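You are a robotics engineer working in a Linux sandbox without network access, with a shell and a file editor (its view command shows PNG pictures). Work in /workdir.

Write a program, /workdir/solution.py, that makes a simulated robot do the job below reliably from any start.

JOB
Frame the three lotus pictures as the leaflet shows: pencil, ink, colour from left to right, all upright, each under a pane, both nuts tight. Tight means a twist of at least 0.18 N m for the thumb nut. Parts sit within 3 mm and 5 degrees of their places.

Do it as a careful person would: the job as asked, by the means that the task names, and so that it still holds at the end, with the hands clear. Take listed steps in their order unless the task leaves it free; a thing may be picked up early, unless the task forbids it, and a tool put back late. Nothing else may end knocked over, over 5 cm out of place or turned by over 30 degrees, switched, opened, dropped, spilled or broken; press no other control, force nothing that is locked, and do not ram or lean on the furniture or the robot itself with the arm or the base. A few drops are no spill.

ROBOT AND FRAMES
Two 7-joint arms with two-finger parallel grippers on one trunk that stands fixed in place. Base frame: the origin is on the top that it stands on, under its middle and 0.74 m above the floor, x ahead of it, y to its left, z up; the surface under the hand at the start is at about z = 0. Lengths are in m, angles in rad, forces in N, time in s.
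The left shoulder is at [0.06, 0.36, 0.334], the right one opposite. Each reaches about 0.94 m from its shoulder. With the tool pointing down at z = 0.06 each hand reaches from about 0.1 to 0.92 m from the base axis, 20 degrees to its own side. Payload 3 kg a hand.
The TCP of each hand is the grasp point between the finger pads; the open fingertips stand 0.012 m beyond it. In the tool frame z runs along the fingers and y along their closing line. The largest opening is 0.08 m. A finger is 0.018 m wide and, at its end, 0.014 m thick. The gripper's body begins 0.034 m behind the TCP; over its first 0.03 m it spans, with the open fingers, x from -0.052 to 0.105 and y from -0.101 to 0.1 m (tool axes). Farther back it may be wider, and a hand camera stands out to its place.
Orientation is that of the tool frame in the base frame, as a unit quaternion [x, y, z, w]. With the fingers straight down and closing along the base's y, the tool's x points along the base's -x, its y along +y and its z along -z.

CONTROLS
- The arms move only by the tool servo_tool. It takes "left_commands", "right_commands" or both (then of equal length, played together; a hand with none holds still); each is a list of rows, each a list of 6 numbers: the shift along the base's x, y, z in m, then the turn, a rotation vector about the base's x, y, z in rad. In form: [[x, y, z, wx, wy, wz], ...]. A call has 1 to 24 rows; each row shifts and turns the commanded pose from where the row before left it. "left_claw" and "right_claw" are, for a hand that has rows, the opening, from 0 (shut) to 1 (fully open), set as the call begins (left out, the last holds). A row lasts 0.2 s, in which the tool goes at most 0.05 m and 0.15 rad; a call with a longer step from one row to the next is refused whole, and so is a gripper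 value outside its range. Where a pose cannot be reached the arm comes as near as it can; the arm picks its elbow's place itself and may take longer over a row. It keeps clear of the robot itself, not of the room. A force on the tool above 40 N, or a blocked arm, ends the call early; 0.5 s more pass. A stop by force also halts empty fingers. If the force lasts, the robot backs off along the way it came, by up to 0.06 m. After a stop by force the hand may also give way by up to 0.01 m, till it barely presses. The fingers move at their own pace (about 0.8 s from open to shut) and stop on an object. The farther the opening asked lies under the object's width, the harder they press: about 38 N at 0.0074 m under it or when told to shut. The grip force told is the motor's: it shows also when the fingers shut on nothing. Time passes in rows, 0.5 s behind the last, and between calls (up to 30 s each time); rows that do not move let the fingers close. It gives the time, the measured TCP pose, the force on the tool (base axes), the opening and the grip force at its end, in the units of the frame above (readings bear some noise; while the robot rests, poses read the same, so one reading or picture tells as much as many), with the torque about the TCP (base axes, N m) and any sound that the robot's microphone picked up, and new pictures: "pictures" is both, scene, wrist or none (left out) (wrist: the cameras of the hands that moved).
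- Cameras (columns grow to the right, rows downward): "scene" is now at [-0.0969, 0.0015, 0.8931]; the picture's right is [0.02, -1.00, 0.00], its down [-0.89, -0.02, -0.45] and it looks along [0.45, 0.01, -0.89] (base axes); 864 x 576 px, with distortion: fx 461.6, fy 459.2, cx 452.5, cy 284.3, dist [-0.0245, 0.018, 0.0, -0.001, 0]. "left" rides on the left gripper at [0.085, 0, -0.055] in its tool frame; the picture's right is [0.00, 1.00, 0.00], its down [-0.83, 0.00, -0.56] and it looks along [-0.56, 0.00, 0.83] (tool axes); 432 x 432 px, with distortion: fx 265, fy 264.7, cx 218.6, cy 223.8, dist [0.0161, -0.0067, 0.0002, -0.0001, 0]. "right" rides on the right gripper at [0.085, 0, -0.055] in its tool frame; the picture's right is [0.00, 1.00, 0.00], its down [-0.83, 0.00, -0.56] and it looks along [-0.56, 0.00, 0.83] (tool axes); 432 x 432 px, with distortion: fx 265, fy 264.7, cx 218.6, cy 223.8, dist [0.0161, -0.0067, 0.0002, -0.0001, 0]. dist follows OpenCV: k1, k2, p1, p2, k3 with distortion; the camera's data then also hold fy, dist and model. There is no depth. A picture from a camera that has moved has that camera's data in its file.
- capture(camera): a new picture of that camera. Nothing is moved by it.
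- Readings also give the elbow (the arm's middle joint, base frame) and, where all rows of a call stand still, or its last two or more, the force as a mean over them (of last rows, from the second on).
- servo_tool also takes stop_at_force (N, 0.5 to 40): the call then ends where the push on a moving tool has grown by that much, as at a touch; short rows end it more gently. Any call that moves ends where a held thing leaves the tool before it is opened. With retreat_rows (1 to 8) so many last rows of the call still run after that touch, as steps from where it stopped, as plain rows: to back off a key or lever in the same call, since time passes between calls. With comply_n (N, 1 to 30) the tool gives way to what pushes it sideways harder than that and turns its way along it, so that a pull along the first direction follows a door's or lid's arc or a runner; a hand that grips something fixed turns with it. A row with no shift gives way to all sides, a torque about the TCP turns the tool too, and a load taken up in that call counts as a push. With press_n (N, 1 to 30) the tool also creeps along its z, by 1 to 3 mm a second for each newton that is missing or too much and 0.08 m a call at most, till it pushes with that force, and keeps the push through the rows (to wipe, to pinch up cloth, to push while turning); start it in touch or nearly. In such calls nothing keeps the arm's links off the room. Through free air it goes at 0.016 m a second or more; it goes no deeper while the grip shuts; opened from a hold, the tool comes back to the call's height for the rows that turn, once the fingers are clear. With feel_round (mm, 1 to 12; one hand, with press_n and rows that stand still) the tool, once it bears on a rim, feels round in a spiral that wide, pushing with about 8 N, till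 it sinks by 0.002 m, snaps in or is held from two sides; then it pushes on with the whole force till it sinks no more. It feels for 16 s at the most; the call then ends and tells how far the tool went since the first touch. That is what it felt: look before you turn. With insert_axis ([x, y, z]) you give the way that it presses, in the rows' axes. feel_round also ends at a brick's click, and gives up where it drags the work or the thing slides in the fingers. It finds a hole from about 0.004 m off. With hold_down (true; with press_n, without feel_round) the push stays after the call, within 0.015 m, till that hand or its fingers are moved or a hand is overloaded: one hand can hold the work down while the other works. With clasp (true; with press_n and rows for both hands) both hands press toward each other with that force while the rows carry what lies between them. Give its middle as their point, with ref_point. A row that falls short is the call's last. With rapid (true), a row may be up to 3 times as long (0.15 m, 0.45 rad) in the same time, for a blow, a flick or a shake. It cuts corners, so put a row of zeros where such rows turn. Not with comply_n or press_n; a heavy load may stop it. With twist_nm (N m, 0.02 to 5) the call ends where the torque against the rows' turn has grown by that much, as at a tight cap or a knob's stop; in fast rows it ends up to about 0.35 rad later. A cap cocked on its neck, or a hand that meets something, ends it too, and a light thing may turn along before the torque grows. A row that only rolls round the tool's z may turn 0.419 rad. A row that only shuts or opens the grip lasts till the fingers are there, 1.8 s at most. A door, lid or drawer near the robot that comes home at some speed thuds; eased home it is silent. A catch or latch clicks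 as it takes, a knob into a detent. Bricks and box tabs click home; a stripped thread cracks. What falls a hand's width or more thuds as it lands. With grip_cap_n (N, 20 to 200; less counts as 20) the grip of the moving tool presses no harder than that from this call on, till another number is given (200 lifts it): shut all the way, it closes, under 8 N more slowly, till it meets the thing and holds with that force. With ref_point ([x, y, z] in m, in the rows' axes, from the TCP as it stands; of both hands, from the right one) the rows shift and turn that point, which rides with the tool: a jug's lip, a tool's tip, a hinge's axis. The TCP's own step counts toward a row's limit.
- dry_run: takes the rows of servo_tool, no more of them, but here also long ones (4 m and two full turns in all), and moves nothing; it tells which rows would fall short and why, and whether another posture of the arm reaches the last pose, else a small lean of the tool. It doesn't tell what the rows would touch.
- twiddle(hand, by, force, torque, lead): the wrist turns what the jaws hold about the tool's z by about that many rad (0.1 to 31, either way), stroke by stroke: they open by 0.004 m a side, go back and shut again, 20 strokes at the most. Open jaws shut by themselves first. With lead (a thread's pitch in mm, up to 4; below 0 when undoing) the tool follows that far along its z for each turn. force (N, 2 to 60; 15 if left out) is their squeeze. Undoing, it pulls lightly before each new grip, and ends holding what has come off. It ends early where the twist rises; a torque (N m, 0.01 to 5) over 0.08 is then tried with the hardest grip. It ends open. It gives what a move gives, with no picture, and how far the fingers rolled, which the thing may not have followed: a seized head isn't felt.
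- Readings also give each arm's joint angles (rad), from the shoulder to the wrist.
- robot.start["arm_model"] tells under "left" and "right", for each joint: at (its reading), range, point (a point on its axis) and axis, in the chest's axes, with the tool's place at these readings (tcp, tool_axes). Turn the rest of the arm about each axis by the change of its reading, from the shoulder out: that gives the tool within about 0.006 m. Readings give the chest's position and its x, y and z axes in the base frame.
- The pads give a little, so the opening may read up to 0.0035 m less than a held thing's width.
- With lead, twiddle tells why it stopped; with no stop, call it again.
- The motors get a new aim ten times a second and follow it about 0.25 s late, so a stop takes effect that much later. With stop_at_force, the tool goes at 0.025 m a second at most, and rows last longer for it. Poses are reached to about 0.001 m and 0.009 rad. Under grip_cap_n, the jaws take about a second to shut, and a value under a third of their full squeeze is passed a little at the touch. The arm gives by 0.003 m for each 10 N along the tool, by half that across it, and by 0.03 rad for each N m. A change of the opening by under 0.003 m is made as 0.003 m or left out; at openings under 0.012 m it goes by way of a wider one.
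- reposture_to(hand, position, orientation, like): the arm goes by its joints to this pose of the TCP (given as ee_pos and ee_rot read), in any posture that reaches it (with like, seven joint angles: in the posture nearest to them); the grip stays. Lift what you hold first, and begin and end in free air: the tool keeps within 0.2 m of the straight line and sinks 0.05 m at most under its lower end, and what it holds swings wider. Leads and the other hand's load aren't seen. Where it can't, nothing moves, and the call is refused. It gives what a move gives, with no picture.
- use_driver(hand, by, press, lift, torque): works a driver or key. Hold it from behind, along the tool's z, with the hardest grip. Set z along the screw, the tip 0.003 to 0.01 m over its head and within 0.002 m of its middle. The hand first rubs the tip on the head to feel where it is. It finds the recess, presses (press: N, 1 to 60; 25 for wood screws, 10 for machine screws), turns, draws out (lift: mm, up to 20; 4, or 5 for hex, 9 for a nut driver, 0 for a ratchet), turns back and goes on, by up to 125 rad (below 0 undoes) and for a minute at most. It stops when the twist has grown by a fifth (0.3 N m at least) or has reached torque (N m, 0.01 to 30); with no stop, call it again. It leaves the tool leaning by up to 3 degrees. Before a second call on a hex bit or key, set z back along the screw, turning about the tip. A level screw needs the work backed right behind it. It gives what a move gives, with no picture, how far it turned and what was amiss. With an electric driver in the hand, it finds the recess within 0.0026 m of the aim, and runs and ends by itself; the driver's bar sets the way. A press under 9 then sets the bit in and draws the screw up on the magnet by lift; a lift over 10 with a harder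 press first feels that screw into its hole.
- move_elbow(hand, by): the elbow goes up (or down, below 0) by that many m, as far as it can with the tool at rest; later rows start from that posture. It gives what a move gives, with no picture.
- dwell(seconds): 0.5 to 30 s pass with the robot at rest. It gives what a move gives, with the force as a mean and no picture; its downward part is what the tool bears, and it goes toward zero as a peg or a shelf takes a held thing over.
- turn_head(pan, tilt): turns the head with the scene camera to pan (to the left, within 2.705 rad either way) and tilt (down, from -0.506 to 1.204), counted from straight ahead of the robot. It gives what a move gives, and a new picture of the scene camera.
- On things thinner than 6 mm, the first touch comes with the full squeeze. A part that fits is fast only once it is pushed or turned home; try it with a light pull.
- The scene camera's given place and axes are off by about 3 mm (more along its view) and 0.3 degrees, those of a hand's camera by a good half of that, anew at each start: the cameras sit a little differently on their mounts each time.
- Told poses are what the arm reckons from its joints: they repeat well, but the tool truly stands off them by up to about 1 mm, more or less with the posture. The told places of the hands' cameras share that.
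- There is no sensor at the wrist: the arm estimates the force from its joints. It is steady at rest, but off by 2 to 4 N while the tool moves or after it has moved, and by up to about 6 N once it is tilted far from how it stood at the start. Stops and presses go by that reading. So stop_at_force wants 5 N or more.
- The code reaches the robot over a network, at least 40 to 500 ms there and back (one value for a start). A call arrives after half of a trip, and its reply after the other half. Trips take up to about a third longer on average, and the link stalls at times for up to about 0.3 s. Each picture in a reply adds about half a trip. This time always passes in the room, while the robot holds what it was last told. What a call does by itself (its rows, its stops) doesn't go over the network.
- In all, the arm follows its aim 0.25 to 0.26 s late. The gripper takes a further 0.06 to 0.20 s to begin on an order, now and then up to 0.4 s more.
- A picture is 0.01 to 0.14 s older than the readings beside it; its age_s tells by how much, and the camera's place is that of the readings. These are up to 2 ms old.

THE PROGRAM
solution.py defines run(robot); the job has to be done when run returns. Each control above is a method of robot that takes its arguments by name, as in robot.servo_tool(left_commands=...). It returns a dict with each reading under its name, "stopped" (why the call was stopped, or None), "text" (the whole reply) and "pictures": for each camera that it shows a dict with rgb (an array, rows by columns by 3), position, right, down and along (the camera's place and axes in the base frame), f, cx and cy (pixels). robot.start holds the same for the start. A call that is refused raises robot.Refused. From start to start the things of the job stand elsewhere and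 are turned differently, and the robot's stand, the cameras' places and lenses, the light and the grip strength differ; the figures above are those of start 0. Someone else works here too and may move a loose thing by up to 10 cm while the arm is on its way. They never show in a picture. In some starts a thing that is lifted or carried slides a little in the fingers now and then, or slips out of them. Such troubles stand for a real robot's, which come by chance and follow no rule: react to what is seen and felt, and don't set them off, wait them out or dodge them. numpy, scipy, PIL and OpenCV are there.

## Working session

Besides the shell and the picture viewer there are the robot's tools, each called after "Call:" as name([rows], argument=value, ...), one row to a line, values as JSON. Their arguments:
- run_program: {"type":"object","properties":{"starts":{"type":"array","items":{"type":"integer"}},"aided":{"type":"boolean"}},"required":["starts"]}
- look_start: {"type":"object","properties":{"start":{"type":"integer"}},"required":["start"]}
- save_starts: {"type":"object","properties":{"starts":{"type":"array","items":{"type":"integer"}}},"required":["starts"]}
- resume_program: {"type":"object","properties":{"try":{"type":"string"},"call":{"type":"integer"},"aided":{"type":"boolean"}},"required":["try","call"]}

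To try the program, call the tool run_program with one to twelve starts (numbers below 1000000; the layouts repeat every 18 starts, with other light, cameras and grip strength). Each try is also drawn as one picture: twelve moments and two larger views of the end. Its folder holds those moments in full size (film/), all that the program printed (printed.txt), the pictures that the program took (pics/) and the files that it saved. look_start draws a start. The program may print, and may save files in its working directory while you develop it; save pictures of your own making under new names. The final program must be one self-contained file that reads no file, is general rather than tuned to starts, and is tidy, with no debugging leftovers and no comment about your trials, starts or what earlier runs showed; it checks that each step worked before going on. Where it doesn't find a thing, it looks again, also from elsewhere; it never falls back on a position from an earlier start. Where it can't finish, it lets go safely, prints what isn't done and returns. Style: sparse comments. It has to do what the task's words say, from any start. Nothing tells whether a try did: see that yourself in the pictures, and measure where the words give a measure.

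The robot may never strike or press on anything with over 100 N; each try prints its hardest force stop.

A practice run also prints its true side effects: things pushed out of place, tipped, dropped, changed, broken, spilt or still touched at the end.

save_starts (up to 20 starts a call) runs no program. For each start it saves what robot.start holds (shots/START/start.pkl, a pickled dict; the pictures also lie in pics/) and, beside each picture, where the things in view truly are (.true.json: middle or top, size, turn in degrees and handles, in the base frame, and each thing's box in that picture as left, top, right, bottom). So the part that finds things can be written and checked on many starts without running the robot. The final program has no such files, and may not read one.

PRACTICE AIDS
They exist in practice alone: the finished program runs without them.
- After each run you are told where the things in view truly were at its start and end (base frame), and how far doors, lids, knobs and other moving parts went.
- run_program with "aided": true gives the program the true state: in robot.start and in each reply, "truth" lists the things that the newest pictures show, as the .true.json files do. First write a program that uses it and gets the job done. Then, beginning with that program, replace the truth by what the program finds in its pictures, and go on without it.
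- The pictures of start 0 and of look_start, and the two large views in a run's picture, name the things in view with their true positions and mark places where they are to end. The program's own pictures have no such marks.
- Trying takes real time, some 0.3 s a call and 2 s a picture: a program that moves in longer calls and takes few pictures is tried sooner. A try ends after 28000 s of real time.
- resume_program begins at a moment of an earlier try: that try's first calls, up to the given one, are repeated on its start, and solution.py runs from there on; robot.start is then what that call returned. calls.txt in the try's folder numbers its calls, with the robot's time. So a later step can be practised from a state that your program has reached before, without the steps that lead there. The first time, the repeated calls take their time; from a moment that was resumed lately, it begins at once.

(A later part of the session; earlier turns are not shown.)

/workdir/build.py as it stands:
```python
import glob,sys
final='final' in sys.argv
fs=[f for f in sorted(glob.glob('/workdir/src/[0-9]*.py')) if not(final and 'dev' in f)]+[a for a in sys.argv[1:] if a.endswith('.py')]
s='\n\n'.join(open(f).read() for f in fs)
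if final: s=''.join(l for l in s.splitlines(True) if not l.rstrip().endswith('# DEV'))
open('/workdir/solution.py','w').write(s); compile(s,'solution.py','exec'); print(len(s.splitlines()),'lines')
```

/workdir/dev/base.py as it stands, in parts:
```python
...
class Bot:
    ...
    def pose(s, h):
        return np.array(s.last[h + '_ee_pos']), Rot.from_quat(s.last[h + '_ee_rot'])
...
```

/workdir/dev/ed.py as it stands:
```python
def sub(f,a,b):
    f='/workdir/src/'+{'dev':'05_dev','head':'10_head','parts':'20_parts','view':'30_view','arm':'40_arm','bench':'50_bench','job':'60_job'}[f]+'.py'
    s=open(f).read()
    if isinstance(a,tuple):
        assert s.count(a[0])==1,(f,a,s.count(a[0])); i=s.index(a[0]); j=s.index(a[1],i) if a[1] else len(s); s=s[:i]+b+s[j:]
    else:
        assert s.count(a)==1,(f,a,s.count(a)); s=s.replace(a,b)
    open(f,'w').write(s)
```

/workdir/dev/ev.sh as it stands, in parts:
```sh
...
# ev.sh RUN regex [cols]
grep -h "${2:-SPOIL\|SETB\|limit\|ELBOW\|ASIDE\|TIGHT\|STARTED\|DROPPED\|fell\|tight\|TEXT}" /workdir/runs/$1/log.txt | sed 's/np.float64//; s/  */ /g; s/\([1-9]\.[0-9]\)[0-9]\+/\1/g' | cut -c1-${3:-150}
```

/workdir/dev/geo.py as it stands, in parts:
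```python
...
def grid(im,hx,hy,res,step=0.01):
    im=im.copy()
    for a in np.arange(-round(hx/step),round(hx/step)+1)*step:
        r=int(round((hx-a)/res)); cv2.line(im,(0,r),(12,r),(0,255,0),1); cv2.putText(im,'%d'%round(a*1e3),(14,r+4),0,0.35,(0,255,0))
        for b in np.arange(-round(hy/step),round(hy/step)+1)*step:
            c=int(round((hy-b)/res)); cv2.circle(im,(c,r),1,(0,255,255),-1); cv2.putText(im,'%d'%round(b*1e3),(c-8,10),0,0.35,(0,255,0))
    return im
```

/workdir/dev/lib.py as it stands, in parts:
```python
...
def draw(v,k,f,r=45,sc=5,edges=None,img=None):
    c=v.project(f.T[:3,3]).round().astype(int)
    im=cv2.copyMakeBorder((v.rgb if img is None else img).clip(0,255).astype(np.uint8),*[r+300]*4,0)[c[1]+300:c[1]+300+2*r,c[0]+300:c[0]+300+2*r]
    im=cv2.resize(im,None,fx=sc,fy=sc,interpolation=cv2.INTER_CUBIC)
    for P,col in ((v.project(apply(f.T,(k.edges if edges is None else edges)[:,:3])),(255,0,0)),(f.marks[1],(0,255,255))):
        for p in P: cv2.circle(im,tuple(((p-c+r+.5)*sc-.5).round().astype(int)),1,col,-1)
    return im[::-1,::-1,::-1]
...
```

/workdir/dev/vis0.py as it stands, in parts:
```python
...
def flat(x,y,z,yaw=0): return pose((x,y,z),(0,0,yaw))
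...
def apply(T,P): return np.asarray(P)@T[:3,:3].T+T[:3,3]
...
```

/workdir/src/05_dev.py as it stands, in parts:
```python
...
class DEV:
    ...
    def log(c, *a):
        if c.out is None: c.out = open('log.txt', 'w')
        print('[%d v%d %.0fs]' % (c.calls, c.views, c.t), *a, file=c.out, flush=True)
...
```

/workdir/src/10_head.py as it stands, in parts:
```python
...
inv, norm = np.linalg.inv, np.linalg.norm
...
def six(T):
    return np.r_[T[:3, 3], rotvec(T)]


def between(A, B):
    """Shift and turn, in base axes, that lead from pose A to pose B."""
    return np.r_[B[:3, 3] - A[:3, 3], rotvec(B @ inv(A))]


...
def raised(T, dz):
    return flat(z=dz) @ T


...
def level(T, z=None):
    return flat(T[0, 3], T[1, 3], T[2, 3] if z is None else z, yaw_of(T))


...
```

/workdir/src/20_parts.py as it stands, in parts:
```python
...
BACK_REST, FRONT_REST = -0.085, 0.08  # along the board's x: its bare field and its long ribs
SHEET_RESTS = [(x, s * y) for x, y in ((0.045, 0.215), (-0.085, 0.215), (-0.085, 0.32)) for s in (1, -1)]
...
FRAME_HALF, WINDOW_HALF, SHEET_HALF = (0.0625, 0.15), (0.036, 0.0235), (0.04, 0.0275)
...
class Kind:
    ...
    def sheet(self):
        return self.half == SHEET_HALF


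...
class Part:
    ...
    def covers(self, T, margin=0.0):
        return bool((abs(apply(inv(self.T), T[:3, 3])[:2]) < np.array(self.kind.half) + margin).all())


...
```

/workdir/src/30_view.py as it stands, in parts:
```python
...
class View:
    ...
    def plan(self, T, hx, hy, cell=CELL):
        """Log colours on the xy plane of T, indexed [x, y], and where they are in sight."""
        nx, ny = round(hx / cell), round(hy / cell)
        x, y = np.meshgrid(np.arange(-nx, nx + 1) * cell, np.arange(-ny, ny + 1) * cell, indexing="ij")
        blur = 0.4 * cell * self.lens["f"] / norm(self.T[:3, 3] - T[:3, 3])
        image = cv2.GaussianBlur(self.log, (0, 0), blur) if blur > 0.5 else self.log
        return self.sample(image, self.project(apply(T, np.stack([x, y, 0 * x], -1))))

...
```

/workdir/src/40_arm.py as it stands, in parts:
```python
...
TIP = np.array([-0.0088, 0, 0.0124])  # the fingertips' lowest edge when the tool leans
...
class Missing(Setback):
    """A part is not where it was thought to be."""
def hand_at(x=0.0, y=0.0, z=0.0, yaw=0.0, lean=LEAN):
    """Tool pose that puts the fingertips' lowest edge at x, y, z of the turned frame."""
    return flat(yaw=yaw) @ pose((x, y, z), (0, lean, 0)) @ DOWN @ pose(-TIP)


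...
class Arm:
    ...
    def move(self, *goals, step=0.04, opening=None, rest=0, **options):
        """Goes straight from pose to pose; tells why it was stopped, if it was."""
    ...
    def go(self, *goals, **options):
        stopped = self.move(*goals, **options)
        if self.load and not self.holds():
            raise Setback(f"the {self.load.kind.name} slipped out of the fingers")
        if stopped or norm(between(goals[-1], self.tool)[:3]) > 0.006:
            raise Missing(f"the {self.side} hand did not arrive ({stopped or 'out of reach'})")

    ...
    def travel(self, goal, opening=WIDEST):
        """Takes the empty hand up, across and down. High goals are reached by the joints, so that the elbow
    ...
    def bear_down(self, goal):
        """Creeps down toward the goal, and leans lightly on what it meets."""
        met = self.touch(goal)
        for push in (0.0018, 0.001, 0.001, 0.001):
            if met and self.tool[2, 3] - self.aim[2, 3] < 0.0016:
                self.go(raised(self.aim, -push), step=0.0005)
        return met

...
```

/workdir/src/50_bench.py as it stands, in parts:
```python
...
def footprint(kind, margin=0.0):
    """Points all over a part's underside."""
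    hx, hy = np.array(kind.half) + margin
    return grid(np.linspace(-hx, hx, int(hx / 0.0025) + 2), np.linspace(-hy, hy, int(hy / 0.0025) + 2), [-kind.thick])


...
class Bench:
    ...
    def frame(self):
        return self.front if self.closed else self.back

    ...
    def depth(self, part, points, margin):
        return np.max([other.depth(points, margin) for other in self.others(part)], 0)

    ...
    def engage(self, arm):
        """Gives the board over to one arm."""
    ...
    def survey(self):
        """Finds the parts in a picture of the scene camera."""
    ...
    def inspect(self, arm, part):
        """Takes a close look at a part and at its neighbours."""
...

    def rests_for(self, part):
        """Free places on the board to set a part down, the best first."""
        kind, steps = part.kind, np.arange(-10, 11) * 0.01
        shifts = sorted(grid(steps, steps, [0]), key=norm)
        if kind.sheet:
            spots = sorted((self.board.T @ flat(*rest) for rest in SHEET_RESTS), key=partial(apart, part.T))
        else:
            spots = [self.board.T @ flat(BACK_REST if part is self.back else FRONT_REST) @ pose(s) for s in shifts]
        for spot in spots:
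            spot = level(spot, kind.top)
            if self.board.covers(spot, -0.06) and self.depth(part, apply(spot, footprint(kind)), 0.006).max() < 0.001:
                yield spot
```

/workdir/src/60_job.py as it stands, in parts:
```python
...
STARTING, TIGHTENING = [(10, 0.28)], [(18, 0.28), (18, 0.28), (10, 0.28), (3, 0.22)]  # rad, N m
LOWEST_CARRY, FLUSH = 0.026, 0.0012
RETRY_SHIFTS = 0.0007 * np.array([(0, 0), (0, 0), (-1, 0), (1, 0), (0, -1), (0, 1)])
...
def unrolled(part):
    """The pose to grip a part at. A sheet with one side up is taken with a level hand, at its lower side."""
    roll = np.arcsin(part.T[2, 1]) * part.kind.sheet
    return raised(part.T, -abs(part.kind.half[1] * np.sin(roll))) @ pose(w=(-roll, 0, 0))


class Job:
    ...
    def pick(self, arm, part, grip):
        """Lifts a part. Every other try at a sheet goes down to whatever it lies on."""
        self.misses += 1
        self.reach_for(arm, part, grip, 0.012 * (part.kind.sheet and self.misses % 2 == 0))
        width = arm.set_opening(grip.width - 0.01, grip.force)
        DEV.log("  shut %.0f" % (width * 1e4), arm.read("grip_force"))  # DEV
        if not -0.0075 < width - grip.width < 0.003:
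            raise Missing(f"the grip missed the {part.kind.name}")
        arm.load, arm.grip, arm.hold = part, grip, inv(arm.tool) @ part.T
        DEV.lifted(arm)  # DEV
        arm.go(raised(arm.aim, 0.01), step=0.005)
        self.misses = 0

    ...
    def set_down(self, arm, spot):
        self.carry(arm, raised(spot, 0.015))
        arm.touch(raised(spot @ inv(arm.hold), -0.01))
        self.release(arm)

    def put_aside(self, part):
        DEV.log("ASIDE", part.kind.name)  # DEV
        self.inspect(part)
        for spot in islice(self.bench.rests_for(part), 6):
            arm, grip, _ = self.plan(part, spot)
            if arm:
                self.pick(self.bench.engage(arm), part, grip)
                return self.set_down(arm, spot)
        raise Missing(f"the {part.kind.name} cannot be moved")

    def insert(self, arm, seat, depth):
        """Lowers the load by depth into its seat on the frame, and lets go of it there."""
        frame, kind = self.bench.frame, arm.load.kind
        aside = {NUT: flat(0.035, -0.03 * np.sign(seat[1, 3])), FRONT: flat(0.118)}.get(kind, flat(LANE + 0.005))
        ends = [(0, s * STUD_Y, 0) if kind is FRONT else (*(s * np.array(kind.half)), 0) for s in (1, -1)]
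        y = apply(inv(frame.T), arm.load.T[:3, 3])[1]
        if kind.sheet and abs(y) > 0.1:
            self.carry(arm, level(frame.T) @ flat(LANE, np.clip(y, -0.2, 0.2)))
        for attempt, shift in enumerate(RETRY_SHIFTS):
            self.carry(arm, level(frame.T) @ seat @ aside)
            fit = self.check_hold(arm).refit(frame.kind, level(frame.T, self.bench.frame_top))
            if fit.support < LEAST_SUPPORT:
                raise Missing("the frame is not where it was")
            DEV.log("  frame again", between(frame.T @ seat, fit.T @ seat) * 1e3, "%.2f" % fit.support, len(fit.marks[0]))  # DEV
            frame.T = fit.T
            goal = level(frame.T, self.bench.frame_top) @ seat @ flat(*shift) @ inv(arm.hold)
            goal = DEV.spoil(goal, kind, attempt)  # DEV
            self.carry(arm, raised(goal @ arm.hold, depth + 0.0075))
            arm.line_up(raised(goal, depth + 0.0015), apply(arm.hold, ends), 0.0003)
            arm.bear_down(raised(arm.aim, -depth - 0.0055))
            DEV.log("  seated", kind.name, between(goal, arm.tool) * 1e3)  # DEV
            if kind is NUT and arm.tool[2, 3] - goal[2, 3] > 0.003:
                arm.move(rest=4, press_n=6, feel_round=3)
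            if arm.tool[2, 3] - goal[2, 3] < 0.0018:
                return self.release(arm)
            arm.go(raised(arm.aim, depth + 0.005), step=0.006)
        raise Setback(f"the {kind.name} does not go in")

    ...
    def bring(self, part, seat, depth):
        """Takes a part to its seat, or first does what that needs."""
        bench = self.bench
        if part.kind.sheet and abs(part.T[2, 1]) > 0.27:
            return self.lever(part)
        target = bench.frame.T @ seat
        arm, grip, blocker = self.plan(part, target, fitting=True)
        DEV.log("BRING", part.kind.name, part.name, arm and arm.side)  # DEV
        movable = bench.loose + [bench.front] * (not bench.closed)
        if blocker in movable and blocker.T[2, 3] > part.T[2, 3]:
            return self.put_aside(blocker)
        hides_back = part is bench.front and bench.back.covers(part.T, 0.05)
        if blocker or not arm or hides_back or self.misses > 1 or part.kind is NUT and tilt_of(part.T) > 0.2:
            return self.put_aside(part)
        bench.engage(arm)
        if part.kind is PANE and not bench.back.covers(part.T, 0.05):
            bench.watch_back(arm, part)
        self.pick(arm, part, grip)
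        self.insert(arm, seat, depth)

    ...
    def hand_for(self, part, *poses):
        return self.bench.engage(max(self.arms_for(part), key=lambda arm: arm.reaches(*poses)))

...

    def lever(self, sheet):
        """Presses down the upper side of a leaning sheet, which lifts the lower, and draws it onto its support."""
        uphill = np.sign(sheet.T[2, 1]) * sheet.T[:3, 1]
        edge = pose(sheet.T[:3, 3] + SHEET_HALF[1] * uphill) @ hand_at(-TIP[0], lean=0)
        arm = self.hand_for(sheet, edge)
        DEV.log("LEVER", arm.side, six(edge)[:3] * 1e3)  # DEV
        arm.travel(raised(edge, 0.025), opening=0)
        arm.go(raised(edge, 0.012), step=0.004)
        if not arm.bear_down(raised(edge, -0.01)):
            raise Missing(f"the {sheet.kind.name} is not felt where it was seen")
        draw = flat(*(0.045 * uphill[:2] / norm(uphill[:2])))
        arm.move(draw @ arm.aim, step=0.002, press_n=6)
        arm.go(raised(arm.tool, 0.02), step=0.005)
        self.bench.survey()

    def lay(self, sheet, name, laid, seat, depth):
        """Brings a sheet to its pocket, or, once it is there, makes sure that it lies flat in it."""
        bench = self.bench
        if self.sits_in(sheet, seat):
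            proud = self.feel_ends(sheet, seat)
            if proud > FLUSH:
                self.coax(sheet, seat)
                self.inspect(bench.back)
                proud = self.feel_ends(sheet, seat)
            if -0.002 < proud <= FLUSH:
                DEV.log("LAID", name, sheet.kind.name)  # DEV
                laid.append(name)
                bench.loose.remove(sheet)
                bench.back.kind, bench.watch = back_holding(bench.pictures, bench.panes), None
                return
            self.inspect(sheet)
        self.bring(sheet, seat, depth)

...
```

View /workdir/pics/a.png

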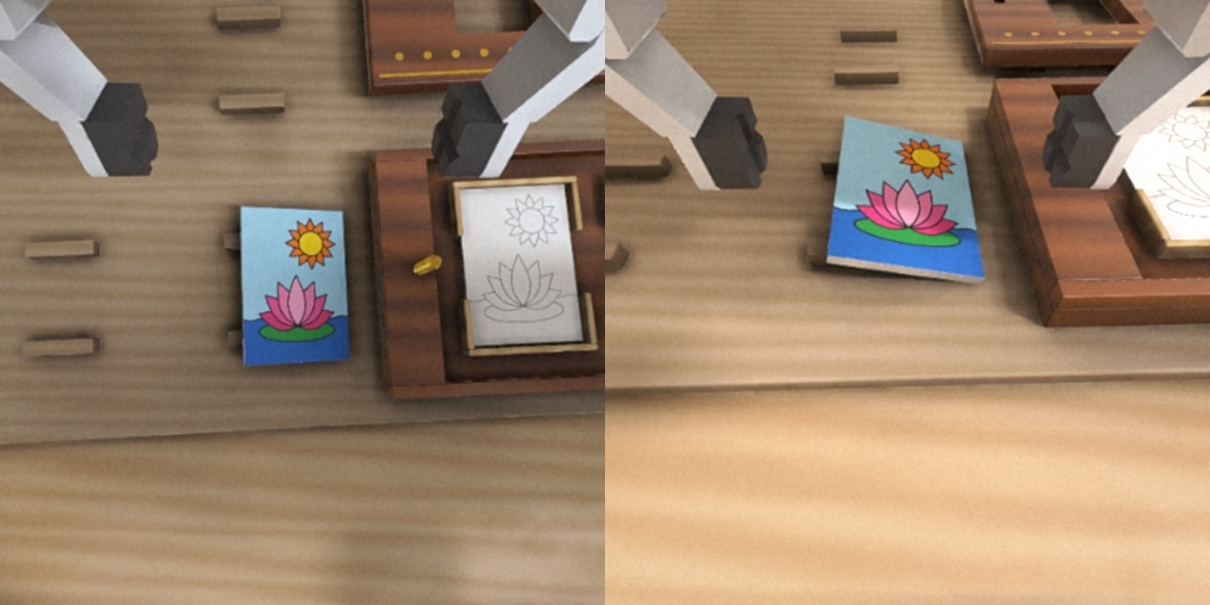

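```bash
cd /workdir/dev && cat > e1.py <<'EOF'
from ed import sub
sub('job', ('    def put_aside(self, part):', '    def insert'), '''    def put_aside(self, part, away_from=None):
        DEV.log("ASIDE", part.kind.name)  # DEV
        self.inspect(part)
        for spot in islice(self.bench.rests_for(part, away_from), 6):
            arm, grip, _ = self.plan(part, spot)
            if arm:
                self.pick(self.bench.engage(arm), part, grip)
                return self.set_down(arm, spot)
        raise Missing(f"the {part.kind.name} cannot be moved")

''')
sub('bench', "    def rests_for(self, part):", "    def rests_for(self, part, away_from=None):")
sub('bench', ('''            if self.board.covers(spot, -0.06)''', None), '''            points = apply(spot, footprint(kind))
            if away_from and away_from.depth(points, 0.035).max() > -1:
                continue
            if self.board.covers(spot, -0.06) and self.depth(part, points, 0.03 if kind.sheet else 0.006).max() < 0.001:
                yield spot
''')
sub('job', ('''        if part.kind.sheet and abs(part.T[2, 1]) > 0.27:''', '''        hides_back ='''), '''        roll = abs(part.T[2, 1]) * part.kind.sheet
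        if roll > 0.27:
            return self.draw(part, 0.045)
        arm, grip, blocker = self.plan(part, bench.frame.T @ seat, fitting=True)
        DEV.log("BRING", part.kind.name, part.name, arm and arm.side)  # DEV
        hemmed_in = roll > LEVEL_ROLL and blocker is bench.back and not bench.back.covers(part.T)
        if hemmed_in or part.kind.sheet and self.misses > 3:
            return self.draw(part, 0.025)
        movable = bench.loose + [bench.front] * (not bench.closed)
        if blocker in movable and blocker.T[2, 3] > part.T[2, 3]:
            return self.put_aside(blocker, away_from=part)
''')
sub('job', ('    def lever(self, sheet):', '    def lay(self'), '''    def draw(self, sheet, distance):
        """Draws a sheet sideways under the fingertips: a leaning one onto its support, a level one outward."""
        leaning, side = abs(sheet.T[2, 1]) > LEVEL_ROLL, sheet.T[:3, 1]
        side = side * np.sign(side[2] if leaning else side @ between(self.bench.back.T, sheet.T)[:3])
        spot = pose(sheet.T[:3, 3] + leaning * SHEET_HALF[1] * side) @ hand_at(-TIP[0], lean=0)
        arm, self.misses = self.hand_for(sheet, spot), 0
        DEV.log("LEVER", arm.side, six(spot)[:3] * 1e3)  # DEV
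        arm.travel(raised(spot, 0.025), opening=0)
        arm.go(raised(spot, 0.012), step=0.004)
        if not arm.bear_down(raised(spot, -0.01)):
            raise Missing(f"the {sheet.kind.name} is not felt where it was seen")
        arm.move(flat(*(distance * side[:2] / norm(side[:2]))) @ arm.aim, step=0.002, press_n=6)
        arm.go(raised(arm.tool, 0.02), step=0.005)
        self.bench.survey()

''')
sub('job', "LOWEST_CARRY, FLUSH = 0.026, 0.0012", "LOWEST_CARRY, FLUSH, LEVEL_ROLL = 0.026, 0.0012, 0.1")
EOF
python e1.py; cd ..; grep -h -A3 "LEVER" runs/0[23]*/log.txt | grep -v reposture | sed 's/  */ /g' | cut -c1-150; grep -h "tight [pfb]" runs/02[0-9]*/log.txt runs/03[0-9]*/log.txt | sed 's/.*tight//; s/np.float64//' | sort | uniq -c | sort -k2 | tr -d "()'," | awk '{printf "%s:%s %s %s; ", $1,$2,$3,$4}'
```

```text
[69 v16 92s] LEVER right [333.39 212.57 50.94]
[72 v16 107s] servo_tool right [333.4 212.3 43.1] F [-0.5, -2.7, 0.8] [0.3 0.06 0.02] w 0.0 stopped in row 23 (right hand): the force on the tool chan
[74 v16 113s] servo_tool right [331.3 170. 43. ] F [-0.4, 6.7, 5.8] [-0.05 0.01 0. ] w 0.0 
--
[152 v25 218s] LEVER right [336.35 217.77 47.36]
[155 v25 232s] servo_tool right [337.1 217.1 39.4] F [0.2, -0.2, 0.4] [-0.02 0.09 -0.04] w 0.0 stopped in row 23 (right hand): the force on the tool c
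[157 v25 239s] servo_tool right [336.6 171.2 33. ] F [0.4, -0.3, -0.3] [ 0.06 0.15 -0.04] w 0.0 
--
[532 v69 813s] LEVER right [327.84 -76.08 49.39]
[535 v69 826s] servo_tool right [328.3 -76. 40.5] F [2.6, -3.2, 2.4] [ 0.43 0.28 -0.1 ] w 0.0 stopped in row 24 (right hand): the force on the tool ch
[537 v69 833s] servo_tool right [324.4 -33.5 40.2] F [4.5, -7.4, 5.0] [0.04 0.07 0.03] w 0.0 
--
[84 v19 114s] LEVER left [341.28 172.16 47.91]
[87 v19 124s] servo_tool left [341.5 172.4 43.2] F [-0.4, -0.5, 2.0] [ 0.08 -0.16 0.08] w 0.0 stopped in row 19 (left hand): the force on the tool cha
[89 v19 131s] servo_tool left [341. 127.4 42.8] F [-1.6, 3.1, 7.1] [ 0.04 -0.13 -0.2 ] w 0.0 
--
[308 v46 447s] LEVER right [ 339.3 -113.86 44.31]
[311 v46 460s] servo_tool right [ 339.7 -114. 43. ] F [-0.4, 0.1, 3.6] [-0.02 0.15 0.02] w 0.0 stopped in row 18 (right hand): the force on the tool c
[314 v46 467s] servo_tool right [337.3 -67.8 41.6] F [-0.2, -1.1, 5.6] [-0.14 0.05 0.09] w 0.0 
--
[455 v67 693s] LEVER right [ 336.6 -123.8 42.2]
[458 v67 705s] servo_tool right [ 337.2 -123.6 42.3] F [-1.4, 1.2, 3.3] [ 0.01 -0.09 -0.02] w 0.0 stopped in row 15 (right hand): the force on the too
[461 v67 713s] servo_tool right [332.4 -80.5 25.7] F [-0.7, 1.4, 1.4] [-0.09 -0.12 0.12] w 0.0 
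--
[577 v84 902s] LEVER right [ 347.87 -120.01 44.16]
[580 v84 914s] servo_tool right [ 347.5 -119.9 42. ] F [-2.2, 0.2, 2.9] [ 0.02 -0.12 0.07] w 0.0 stopped in row 17 (right hand): the force on the tool
[582 v84 921s] servo_tool right [350.9 -74.2 41.7] F [-0.1, -1.1, 7.6] [-0.14 -0.04 0.03] w 0.0 
--
[261 v39 397s] LEVER right [ 309.5 -266.99 54.75]
[265 v39 417s] servo_tool right [ 311.7 -221.6 25.8] F [-1.0, -3.5, 3.1] [-0.03 -0.04 0.11] w 0.0 
[270 v40 427s] scene board 0.49 (334 -82 3)
--
[145 v25 211s] LEVER left [283.63 145.18 39.71]
[148 v25 224s] servo_tool left [284.3 144.5 33.5] F [-0.2, 2.5, 2.0] [-0.26 -0.1 0. ] w 0.0 stopped in row 21 (left hand): the force on the tool chang
[151 v25 232s] servo_tool left [286.3 98.7 33. ] F [1.5, 3.0, 3.1] [ 0.04 0.03 -0.07] w 0.0 
--
[122 v23 173s] LEVER left [344.95 219.21 50.86]
[125 v23 186s] servo_tool left [345.2 219.5 43.6] F [1.9, -0.2, 2.0] [ 0.14 0.44 -0.09] w 0.0003 stopped in row 22 (left hand): the force on the tool 
[127 v23 192s] servo_tool left [338.6 175.8 43.7] F [3.0, 3.8, 8.8] [ 0.23 0.58 -0.09] w 0.0 
--
[259 v40 393s] LEVER right [344.25 -65.47 43.17]
[262 v40 404s] servo_tool right [345.1 -65.3 42.4] F [-3.0, -1.9, 1.3] [ 0.34 -0.33 0.03] w 0.0003 stopped in row 17 (right hand): the force on the to
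[265 v40 412s] servo_tool right [342.1 -20.2 42.3] F [-0.9, -4.6, 5.7] [0.28 0.05 0.16] w 0.0007 
2:pane 0.0005 back; 32:pane 0.0005 board; 1:pane 0.0012 board; 1:pane 0.0013 board; 2:pane 0.0016 board; 1:pane 0.0047 board; 1:pane 0.0064 front; 1:pane 0.0093 front; 1:pane 0.0183 back; 1:picture 0.005 back; 1:picture 0.0068 back; 1:picture 0.0069 back; 1:picture 0.0079 back; 1:picture 0.0081 back; 1:picture 0.0091 back; 1:picture 0.0094 picture; 3:picture 0.0095 picture; 3:picture 0.0096 picture; 9:picture 0.0097 picture; 2:picture 0.0098 picture; 1:picture 0.0099 picture; 1:picture 0.0111 back; 1:picture 0.0147 back; 1:picture 0.017 back; 1:picture 0.0171 back; 1:picture 0.0172 back; 1:picture 0.0173 back; 7:picture 0.0174 back; 9:picture 0.0175 back; 3:picture 0.0176 back; 5:picture 0.0177 back; 2:picture 0.0178 back; 1:picture 0.0179 back; 1:picture 0.018 back; 1:picture 0.0299 back; 
```

```bash
cd /workdir/dev && cat > e1.py <<'EOF'
from ed import sub
sub('bench', ('''        kind, steps = part.kind''', None), '''        kind, steps = part.kind, np.arange(-10, 11) * 0.01
        if kind.sheet:
            spots = sorted((self.board.T @ flat(*rest) for rest in SHEET_RESTS), key=partial(apart, part.T))
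            spots += [self.board.T @ flat(x, y) for x in (0.03, 0.09) for y in (0.32, -0.32)]
        else:
            field = self.board.T @ flat(BACK_REST if part is self.back else FRONT_REST)
            spots = [field @ pose(shift) for shift in sorted(grid(steps, steps, [0]), key=norm)]
        for margin, spot in product((0.025, 0.006) if kind.sheet else (0.006,), spots):
            spot = level(spot, kind.top)
            points = apply(spot, footprint(kind))
            too_near = away_from and away_from.depth(points, 0.035).max() > -1
            if not too_near and self.board.covers(spot, -0.06) and self.depth(part, points, margin).max() < 0.001:
                yield spot
''')
sub('job', ('''        hemmed_in = roll''', '''        movable ='''), '''        tipped = roll > LEVEL_ROLL and not bench.back.covers(part.T)
        hemmed_in = tipped and self.plan(part, unrolled(part))[2] not in (None, bench.board)
        if hemmed_in or part.kind.sheet and self.misses > 3:
            return self.draw(part, 0.025)
''')
sub('job', '''        raise Missing(f"the {part.kind.name} cannot be moved")''', '''        self.misses += 1
        raise Missing(f"the {part.kind.name} cannot be moved")''')
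EOF
python e1.py; cd ..; cat > dev/x_drop.py <<'EOF'
DEV.DROP = {'picture': 1, 'pane': 1}; DEV.ROWS = (5, 20); DEV.EACH = 2; DEV.MOST = 12
class Job(Job):
    def steps_left(self): return super().steps_left()[:-4]
EOF
python build.py dev/x_drop.py
```

```text
1372 lines
```

Call:
run_program(starts=[27,33,31,0,4,8])

```text
start 27: the program ran to its end; ended at 774 s after 531 calls; force stops 0; side effects: none; picture: runs/040_start27/film.png
truly, at the start (base frame, m): frame back middle [0.181, -0.095, 0.029], turned -82.0 degrees; pencil picture middle [0.366, 0.136, 0.017], turned -87.0 degrees; acrylic pane middle [0.389, -0.294, 0.017], turned -87.0 degrees; ink picture middle [0.23, 0.234, 0.017], turned -87.0 degrees; acrylic pane middle [0.264, -0.405, 0.017], turned -87.0 degrees; colour picture middle [0.236, 0.129, 0.017], turned -87.0 degrees; acrylic pane middle [0.259, -0.301, 0.017], turned -87.0 degrees; frame front middle [0.412, -0.077, 0.02], turned -87.0 degrees; thumb nut middle [0.309, 0.343, 0.007], turned -60.0 degrees; thumb nut middle [0.343, -0.46, 0.015], turned 65.0 degrees; framing leaflet middle [0.633, -0.048, 0.133], turned -90.0 degrees; framing board middle [0.332, -0.081, 0.008], turned -87.0 degrees; painting t-shirt middle [0.218, -0.826, 0.026], its own corners (two of the hem, then the upper outer ends) [[0.235, -0.834, 0.001], [0.201, -0.775, 0.001], [0.179, -0.739, 0.005], [0.284, -0.899, 0.001]], the middle of its top edge [0.217, -0.711, 0.001], 24% lying open
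truly, at the end (base frame, m): frame back middle [0.251, -0.088, 0.029], turned -86.0 degrees; pencil picture middle [0.247, -0.007, 0.022], turned -86.0 degrees; acrylic pane middle [0.247, -0.008, 0.026], turned -86.0 degrees; ink picture middle [0.252, -0.087, 0.022], turned -86.0 degrees; acrylic pane middle [0.257, -0.168, 0.026], turned -86.0 degrees; colour picture middle [0.257, -0.168, 0.022], turned -86.0 degrees; acrylic pane middle [0.252, -0.088, 0.026], turned -86.0 degrees; frame front middle [0.412, -0.077, 0.02], turned -87.0 degrees; thumb nut middle [0.309, 0.343, 0.007], turned -60.0 degrees; thumb nut middle [0.343, -0.46, 0.015], turned 65.0 degrees
Setback: the picture slipped out of the fingers
Setback: the picture slipped out of the fingers
Setback: the picture slipped out of the fingers
Setback: the picture slipped out of the fingers
Setback: the picture slipped out of the fingers
Setback: the picture slipped out of the fingers
Setback: the pane slipped out of the fingers
Setback: the pane slipped out of the fingers
Setback: the pane slipped out of the fingers
Setback: the pane slipped out of the fingers
Setback: the pane slipped out of the fingers
Setback: the pane slipped out of the fingers
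The pictures are framed.

start 33: the program ran to its end; ended at 730 s after 527 calls; force stops 0; side effects: none; picture: runs/040_start33/film.png
truly, at the start (base frame, m): frame back middle [0.224, 0.036, 0.029], turned -108.0 degrees; pencil picture middle [0.387, 0.244, 0.017], turned -90.0 degrees; acrylic pane middle [0.39, -0.186, 0.017], turned -90.0 degrees; ink picture middle [0.257, 0.348, 0.017], turned -90.0 degrees; acrylic pane middle [0.261, -0.292, 0.017], turned -90.0 degrees; colour picture middle [0.257, 0.243, 0.017], turned -90.0 degrees; acrylic pane middle [0.26, -0.187, 0.017], turned -90.0 degrees; frame front middle [0.424, 0.029, 0.02], turned -90.0 degrees; thumb nut middle [0.337, 0.346, 0.015], turned 49.0 degrees; thumb nut middle [0.429, -0.278, 0.015], turned 143.0 degrees; framing leaflet middle [0.625, 0.032, 0.133], turned -90.0 degrees; framing board middle [0.344, 0.028, 0.008], turned -90.0 degrees
truly, at the end (base frame, m): frame back middle [0.261, 0.025, 0.029], turned -90.0 degrees; pencil picture middle [0.261, 0.105, 0.022], turned -90.0 degrees; acrylic pane middle [0.262, 0.105, 0.026], turned -90.0 degrees; ink picture middle [0.262, 0.025, 0.022], turned -90.0 degrees; acrylic pane middle [0.262, -0.055, 0.026], turned -90.0 degrees; colour picture middle [0.262, -0.055, 0.022], turned -90.0 degrees; acrylic pane middle [0.262, 0.025, 0.026], turned -90.0 degrees; frame front middle [0.424, 0.029, 0.02], turned -90.0 degrees; thumb nut middle [0.337, 0.346, 0.015], turned 49.0 degrees; thumb nut middle [0.429, -0.278, 0.015], turned 143.0 degrees
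Setback: the picture slipped out of the fingers
Setback: the picture slipped out of the fingers
Setback: the picture slipped out of the fingers
Setback: the picture slipped out of the fingers
Setback: the picture slipped out of the fingers
Setback: the picture slipped out of the fingers
Setback: the pane slipped out of the fingers
Setback: the pane slipped out of the fingers
Setback: the pane slipped out of the fingers
Setback: the pane slipped out of the fingers
Setback: the pane slipped out of the fingers
Setback: the pane slipped out of the fingers
The pictures are framed.

start 31: the program ran to its end; ended at 759 s after 545 calls; force stops 0; side effects: none; picture: runs/040_start31/film.png
truly, at the start (base frame, m): frame back middle [0.266, -0.063, 0.029], turned -90.0 degrees; pencil picture middle [0.396, 0.152, 0.017], turned -90.0 degrees; acrylic pane middle [0.396, -0.278, 0.017], turned -90.0 degrees; ink picture middle [0.266, 0.257, 0.017], turned -90.0 degrees; acrylic pane middle [0.266, -0.383, 0.017], turned -90.0 degrees; colour picture middle [0.266, 0.152, 0.017], turned -90.0 degrees; acrylic pane middle [0.266, -0.278, 0.017], turned -90.0 degrees; frame front middle [0.431, -0.063, 0.02], turned -90.0 degrees; thumb nut middle [0.346, 0.336, 0.015], turned -167.0 degrees; thumb nut middle [0.373, -0.409, 0.015], turned 132.0 degrees; framing leaflet middle [0.631, 0.033, 0.133], turned -89.0 degrees; framing board middle [0.351, -0.063, 0.008], turned -90.0 degrees
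truly, at the end (base frame, m): frame back middle [0.267, -0.066, 0.029], turned -90.0 degrees; pencil picture middle [0.267, 0.013, 0.022], turned -90.0 degrees; acrylic pane middle [0.267, 0.014, 0.026], turned -90.0 degrees; ink picture middle [0.267, -0.067, 0.022], turned -90.0 degrees; acrylic pane middle [0.266, -0.146, 0.026], turned -90.0 degrees; colour picture middle [0.267, -0.146, 0.022], turned -90.0 degrees; acrylic pane middle [0.267, -0.066, 0.026], turned -90.0 degrees; frame front middle [0.431, -0.063, 0.02], turned -90.0 degrees; thumb nut middle [0.346, 0.336, 0.015], turned -167.0 degrees; thumb nut middle [0.373, -0.409, 0.015], turned 132.0 degrees
Setback: the picture slipped out of the fingers
Setback: the picture slipped out of the fingers
Setback: the picture slipped out of the fingers
Setback: the picture slipped out of the fingers
Setback: the picture is not felt where it was seen
Setback: the picture slipped out of the fingers
Setback: the picture slipped out of the fingers
Setback: the picture slipped out of the fingers
Setback: the pane slipped out of the fingers
Setback: the pane slipped out of the fingers
Setback: the pane slipped out of the fingers
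Setback: the pane slipped out of the fingers
Setback: the pane slipped out of the fingers
Setback: the pane slipped out of the fingers
Setback: the pane slipped out of the fingers
The pictures are framed.

start 0: the program ran to its end; ended at 1118 s after 613 calls; force stops 0; side effects: none; picture: runs/040_start0/film.png
truly, at the start (base frame, m): frame back middle [0.27, 0.03, 0.029], turned -90.0 degrees; pencil picture middle [0.4, 0.245, 0.017], turned -90.0 degrees; acrylic pane middle [0.4, -0.184, 0.017], turned -91.0 degrees; ink picture middle [0.27, 0.35, 0.017], turned -90.0 degrees; acrylic pane middle [0.27, -0.29, 0.017], turned -90.0 degrees; colour picture middle [0.27, 0.245, 0.017], turned -90.0 degrees; acrylic pane middle [0.27, -0.185, 0.017], turned -90.0 degrees; frame front middle [0.434, -0.087, 0.022], turned -97.0 degrees; thumb nut middle [0.373, 0.429, 0.015], turned 157.0 degrees; thumb nut middle [0.321, -0.359, 0.015], turned 127.0 degrees; framing leaflet middle [0.625, 0.03, 0.133], turned -90.0 degrees; framing board middle [0.355, 0.03, 0.008], turned -90.0 degrees
truly, at the end (base frame, m): frame back middle [0.271, 0.03, 0.029], turned -90.0 degrees; pencil picture middle [0.271, 0.111, 0.022], turned -90.0 degrees; acrylic pane middle [0.272, 0.11, 0.026], turned -90.0 degrees; ink picture middle [0.272, 0.03, 0.022], turned -90.0 degrees; acrylic pane middle [0.272, -0.049, 0.026], turned -90.0 degrees; colour picture middle [0.272, -0.049, 0.022], turned -90.0 degrees; acrylic pane middle [0.271, 0.031, 0.026], turned -90.0 degrees; frame front middle [0.436, 0.033, 0.02], turned -90.0 degrees; thumb nut middle [0.373, 0.429, 0.015], turned 157.0 degrees; thumb nut middle [0.321, -0.359, 0.015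], turned 127.0 degrees
Setback: the picture slipped out of the fingers
Setback: the picture slipped out of the fingers
Setback: the picture slipped out of the fingers
Setback: the picture slipped out of the fingers
Setback: the picture slipped out of the fingers
Setback: the pane slipped out of the fingers
Setback: the pane slipped out of the fingers
Setback: the pane slipped out of the fingers
Setback: the pane slipped out of the fingers
Setback: the pane sits badly in the hand
Setback: the pane slipped out of the fingers
Setback: the pane slipped out of the fingers
The pictures are framed.

start 4: the program ran to its end; ended at 979 s after 584 calls; force stops 0; side effects: none; picture: runs/040_start4/film.png
truly, at the start (base frame, m): frame back middle [0.207, 0.066, 0.029], turned 118.0 degrees; pencil picture middle [0.382, 0.287, 0.017], turned -90.0 degrees; acrylic pane middle [0.38, -0.143, 0.017], turned -90.0 degrees; ink picture middle [0.253, 0.393, 0.017], turned -90.0 degrees; acrylic pane middle [0.249, -0.247, 0.017], turned -90.0 degrees; colour picture middle [0.252, 0.288, 0.017], turned -90.0 degrees; acrylic pane middle [0.25, -0.142, 0.017], turned -90.0 degrees; frame front middle [0.416, 0.072, 0.02], turned -90.0 degrees; thumb nut middle [0.36, 0.425, 0.015], turned 107.0 degrees; thumb nut middle [0.404, -0.202, 0.015], turned 153.0 degrees; framing leaflet middle [0.623, 0.098, 0.133], turned -90.0 degrees
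truly, at the end (base frame, m): frame back middle [0.253, 0.075, 0.029], turned 90.0 degrees; pencil picture middle [0.254, 0.155, 0.022], turned -90.0 degrees; acrylic pane middle [0.255, 0.155, 0.026], turned -91.0 degrees; ink picture middle [0.254, 0.076, 0.022], turned -90.0 degrees; acrylic pane middle [0.253, -0.005, 0.026], turned -91.0 degrees; colour picture middle [0.253, -0.004, 0.022], turned -90.0 degrees; acrylic pane middle [0.254, 0.076, 0.026], turned -90.0 degrees; frame front middle [0.416, 0.072, 0.02], turned -90.0 degrees; thumb nut middle [0.36, 0.425, 0.015], turned 107.0 degrees; thumb nut middle [0.404, -0.202, 0.015], turned 153.0 degrees; framing leaflet middle [0.623, 0.098, 0.133], turned -90.0 degrees
Setback: the picture slipped out of the fingers
Setback: the picture slipped out of the fingers
Setback: the picture slipped out of the fingers
Setback: the picture slipped out of the fingers
Setback: the picture slipped out of the fingers
Setback: the picture slipped out of the fingers
Setback: the pane slipped out of the fingers
Setback: the pane slipped out of the fingers
Setback: the pane slipped out of the fingers
Setback: the pane slipped out of the fingers
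Setback: the pane slipped out of the fingers
Setback: the pane slipped out of the fingers
Setback: the pane slipped out of the fingers
The pictures are framed.

start 8: the program ran to its end; ended at 648 s after 468 calls; force stops 0; side effects: none; picture: runs/040_start8/film.png
truly, at the start (base frame, m): frame back middle [0.182, 0.037, 0.029], turned -96.0 degrees; pencil picture middle [0.384, 0.252, 0.017], turned -92.0 degrees; acrylic pane middle [0.371, -0.178, 0.017], turned -92.0 degrees; ink picture middle [0.258, 0.361, 0.017], turned -92.0 degrees; acrylic pane middle [0.238, -0.279, 0.017], turned -92.0 degrees; colour picture middle [0.254, 0.256, 0.017], turned -92.0 degrees; acrylic pane middle [0.241, -0.174, 0.017], turned -92.0 degrees; frame front middle [0.413, 0.036, 0.02], turned -92.0 degrees; thumb nut middle [0.425, 0.42, 0.015], turned 117.0 degrees; thumb nut middle [0.404, -0.29, 0.015], turned -105.0 degrees; framing leaflet middle [0.631, 0.011, 0.133], turned -90.0 degrees; framing board middle [0.333, 0.038, 0.008], turned -92.0 degrees
truly, at the end (base frame, m): frame back middle [0.253, 0.046, 0.029], turned -92.0 degrees; pencil picture middle [0.256, 0.126, 0.022], turned -92.0 degrees; acrylic pane middle [0.259, 0.257, 0.017], turned -92.0 degrees; ink picture middle [0.253, 0.046, 0.022], turned -92.0 degrees; acrylic pane middle [0.238, -0.279, 0.017], turned -92.0 degrees; colour picture middle [0.251, -0.035, 0.022], turned -92.0 degrees; acrylic pane middle [0.241, -0.174, 0.017], turned -92.0 degrees; frame front middle [0.413, 0.036, 0.02], turned -92.0 degrees; thumb nut middle [0.425, 0.42, 0.015], turned 117.0 degrees; framing board middle [0.333, 0.038, 0.008], turned -92.0 degrees; framing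 leaflet middle [0.631, 0.011, 0.133], turned -90.0 degrees
Setback: the picture slipped out of the fingers
Setback: the picture slipped out of the fingers
Setback: the picture slipped out of the fingers
Setback: the picture slipped out of the fingers
Setback: the picture slipped out of the fingers
Setback: the picture slipped out of the fingers
Setback: the picture slipped out of the fingers
Setback: the pane slipped out of the fingers
Setback: the pane slipped out of the fingers
Setback: the frame is not where it was
Setback: the right hand did not arrive (out of reach)
Setback: the right hand did not arrive (out of reach)
Setback: the right hand did not arrive (out of reach)
Setback: the right hand did not arrive (out of reach)
Setback: the right hand did not arrive (out of reach)
Setback: the right hand did not arrive (out of reach)
Setback: the right hand did not arrive (out of reach)
Setback: the right hand did not arrive (out of reach)
Setback: the right hand did not arrive (out of reach)
Setback: the right hand did not arrive (out of reach)
Setback: the right hand did not arrive (out of reach)
Setback: the right hand did not arrive (out of reach)
Setback: the right hand did not arrive (out of reach)
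Setback: the right hand did not arrive (out of reach)
Setback: the right hand did not arrive (out of reach)
Setback: the right hand did not arrive (out of reach)
Setback: the right hand did not arrive (out of reach)
Not done: pane on the pencil picture, pane on the ink picture, pane on the colour picture
```

```bash
cd /workdir && grep -v "hop\|stops so far" runs/040_start8/log.txt | sed -n '/LAID colour picture/,$p' | grep -v "scene \|changed by" | sed 's/  */ /g; s/\([0-9]\.[0-9][0-9]\)[0-9]\+/\1/g; s/F \[[^]]*\]//' | cut -c1-150 | head -84 | tail -66; grep -B8 "not felt" runs/040_start31/log.txt | sed 's/  */ /g' | cut -c1-150
```

```text
[344 v51 508s] reposture_to right [363.2 -56. 128.1]  [0.4 0.22 0.27 2.35 0.3 0.99 0.47] w 0.08 
[346 v52 510s] sight right pane [334.12 -55.32 29.98 14.89 51.52 -39.34] moved [ 0.61 0.96 0.94 14.65 17.19 -2.34] 0.94
[346 v52 510s] refined [ 85.2 -94.73 3.13 14.04 51.86 -2.1 ]
[346 v52 510s] BRING pane right
[349 v52 517s] at grip [-0.07 -0.37 0.27] [ -2.78 0. 12. 500. 0. ] 0.06 0.0
[350 v52 518s] shut 540 18.4
[353 v53 523s] hold [ -0.27 -0.4 0.21 -6.4 -13.05 3.79] 1.00 29
[353 v53 523s] frame again [-0.06 0.11 0.27 0.2 0.11 1.18] 1.00 34
[356 v53 523s] DROPPED pane [31.96 78.48 40.7 ]
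[357 v53 528s] servo_tool right [252.9 121.4 73. ]  [-0.27 0.16 0.09] w 0.06 dev drop
[357 v53 528s] SETBACK the pane slipped out of the fingers
[359 v53 529s] fell [289.7 119.94 29.43 -1.02 -70.54 -31.23]
[363 v53 534s] reposture_to right [323.4 -20.6 196.2]  [0.45 0.05 0.32 2.37 0.39 1.11 0.57] w 0.07 
[365 v54 536s] sight right back [252.37 42.35 26.95 0.02 -0.03 -37.56] moved [-0.16 -0.27 -0.15 -0.06 -0.07 -1.49] 1.00
[365 v54 536s] tint 1.00 [35. 81. 0. 0. 0. 0.]
[365 v54 536s] spotted [ 34.7 79.93 2.33 0. -70.59 0. ]
[365 v54 536s] BRING pane right
[370 v54 550s] at grip [0.08 0.15 0.26] [ 2.78 -0. 12.8 0. 3043.93] 0.06 0.0
[371 v54 552s] shut 541 18.1
[374 v55 555s] hold [-0.63 -0.45 1.49 0.4 65.14 2.63] 1.00 21
[374 v55 555s] SETBACK the frame is not where it was
[382 v55 571s] TEXT ['right hand out of reach, approached as far as the arm can: row 3 (row 3: the arm would meet the other arm; short by 0.00 m and 0
[383 v55 572s] TEXT ['right hand out of reach, approached as far as the arm can: row 1 (row 1: the arm would meet the other arm; short by 0.02 m and 0
[383 v55 572s] SETBACK the right hand did not arrive (out of reach)
[387 v55 576s] TEXT ['right hand out of reach, approached as far as the arm can: row 1 (row 1: the arm would meet the other arm; short by 0.00 m and 0
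[388 v55 577s] TEXT ['right hand out of reach, approached as far as the arm can: row 1 (row 1: the arm would meet the other arm; short by 0.02 m and 0
[388 v55 577s] SETBACK the right hand did not arrive (out of reach)
[392 v55 580s] TEXT ['right hand out of reach, approached as far as the arm can: row 1 (row 1: the arm would meet the other arm; short by 0.00 m and 0
[393 v55 581s] TEXT ['right hand out of reach, approached as far as the arm can: row 1 (row 1: the arm would meet the other arm; short by 0.02 m and 0
[393 v55 581s] SETBACK the right hand did not arrive (out of reach)
[397 v55 585s] TEXT ['right hand out of reach, approached as far as the arm can: row 1 (row 1: the arm would meet the other arm; short by 0.00 m and 0
[398 v55 586s] TEXT ['right hand out of reach, approached as far as the arm can: row 1 (row 1: the arm would meet the other arm; short by 0.02 m and 0
[398 v55 586s] SETBACK the right hand did not arrive (out of reach)
[402 v55 589s] TEXT ['right hand out of reach, approached as far as the arm can: row 1 (row 1: the arm would meet the other arm; short by 0.00 m and 0
[403 v55 590s] TEXT ['right hand out of reach, approached as far as the arm can: row 1 (row 1: the arm would meet the other arm; short by 0.02 m and 0
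[403 v55 590s] SETBACK the right hand did not arrive (out of reach)
[407 v55 594s] TEXT ['right hand out of reach, approached as far as the arm can: row 1 (row 1: the arm would meet the other arm; short by 0.00 m and 0
[408 v55 595s] TEXT ['right hand out of reach, approached as far as the arm can: row 1 (row 1: the arm would meet the other arm; short by 0.02 m and 0
[408 v55 595s] SETBACK the right hand did not arrive (out of reach)
[412 v55 598s] TEXT ['right hand out of reach, approached as far as the arm can: row 1 (row 1: the arm would meet the other arm; short by 0.00 m and 0
[413 v55 599s] TEXT ['right hand out of reach, approached as far as the arm can: row 1 (row 1: the arm would meet the other arm; short by 0.02 m and 0
[413 v55 599s] SETBACK the right hand did not arrive (out of reach)
[417 v55 603s] TEXT ['right hand out of reach, approached as far as the arm can: row 1 (row 1: the arm would meet the other arm; short by 0.00 m and 0
[418 v55 604s] TEXT ['right hand out of reach, approached as far as the arm can: row 1 (row 1: the arm would meet the other arm; short by 0.02 m and 0
[418 v55 604s] SETBACK the right hand did not arrive (out of reach)
[422 v55 607s] TEXT ['right hand out of reach, approached as far as the arm can: row 1 (row 1: the arm would meet the other arm; short by 0.00 m and 0
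[423 v55 608s] TEXT ['right hand out of reach, approached as far as the arm can: row 1 (row 1: the arm would meet the other arm; short by 0.02 m and 0
[423 v55 608s] SETBACK the right hand did not arrive (out of reach)
[427 v55 612s] TEXT ['right hand out of reach, approached as far as the arm can: row 1 (row 1: the arm would meet the other arm; short by 0.00 m and 0
[428 v55 612s] TEXT ['right hand out of reach, approached as far as the arm can: row 1 (row 1: the arm would meet the other arm; short by 0.02 m and 0
[428 v55 612s] SETBACK the right hand did not arrive (out of reach)
[432 v55 616s] TEXT ['right hand out of reach, approached as far as the arm can: row 1 (row 1: the arm would meet the other arm; short by 0.00 m and 0
[433 v55 617s] TEXT ['right hand out of reach, approached as far as the arm can: row 1 (row 1: the arm would meet the other arm; short by 0.02 m and 0
[433 v55 617s] SETBACK the right hand did not arrive (out of reach)
[437 v55 620s] TEXT ['right hand out of reach, approached as far as the arm can: row 1 (row 1: the arm would meet the other arm; short by 0.00 m and 0
[438 v55 621s] TEXT ['right hand out of reach, approached as far as the arm can: row 1 (row 1: the arm would meet the other arm; short by 0.02 m and 0
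[438 v55 621s] SETBACK the right hand did not arrive (out of reach)
[442 v55 625s] TEXT ['right hand out of reach, approached as far as the arm can: row 1 (row 1: the arm would meet the other arm; short by 0.00 m and 0
[443 v55 626s] TEXT ['right hand out of reach, approached as far as the arm can: row 1 (row 1: the arm would meet the other arm; short by 0.02 m and 0
[443 v55 626s] SETBACK the right hand did not arrive (out of reach)
[447 v55 629s] TEXT ['right hand out of reach, approached as far as the arm can: row 1 (row 1: the arm would meet the other arm; short by 0.00 m and 0
[448 v55 630s] TEXT ['right hand out of reach, approached as far as the arm can: row 1 (row 1: the arm would meet the other arm; short by 0.02 m and 0
[448 v55 630s] SETBACK the right hand did not arrive (out of reach)
[452 v55 634s] TEXT ['right hand out of reach, approached as far as the arm can: row 1 (row 1: the arm would meet the other arm; short by 0.00 m and 0
[453 v55 635s] TEXT ['right hand out of reach, approached as far as the arm can: row 1 (row 1: the arm would meet the other arm; short by 0.02 m and 0
[453 v55 635s] SETBACK the right hand did not arrive (out of reach)
[142 v26 193s] shut 541 16.9
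[147 v26 196s] DROPPED picture [ 82.37 149.7 21.26]
[148 v26 200s] servo_tool left [349.3 55.4 48.1] F [-0.3, -0.1, -0.5] [-0.08 0.1 0.01] w 0.0672 dev drop
[148 v26 200s] SETBACK the picture slipped out of the fingers
[148 v26 200s] fell [ 350.36 90.48 28.62 -463.74 35.01 5.25]
[154 v26 205s] reposture_to left [380.4 89.9 129.2] F [-1.4, -0.5, -0.4] [0.34 0.2 0.26 2.37 0.27 1. 0.41] w 0.072 
[156 v27 207s] sight left picture [ 348.63 97.81 26.54 -543.5 22.72 -78.33] moved [ -1.72 7.33 -2.08 -81.36 -30.75 -76.16] 1.00
[156 v27 207s] LEVER left [346.75 74.35 53.17]
[159 v27 219s] SETBACK the picture is not felt where it was seen
```

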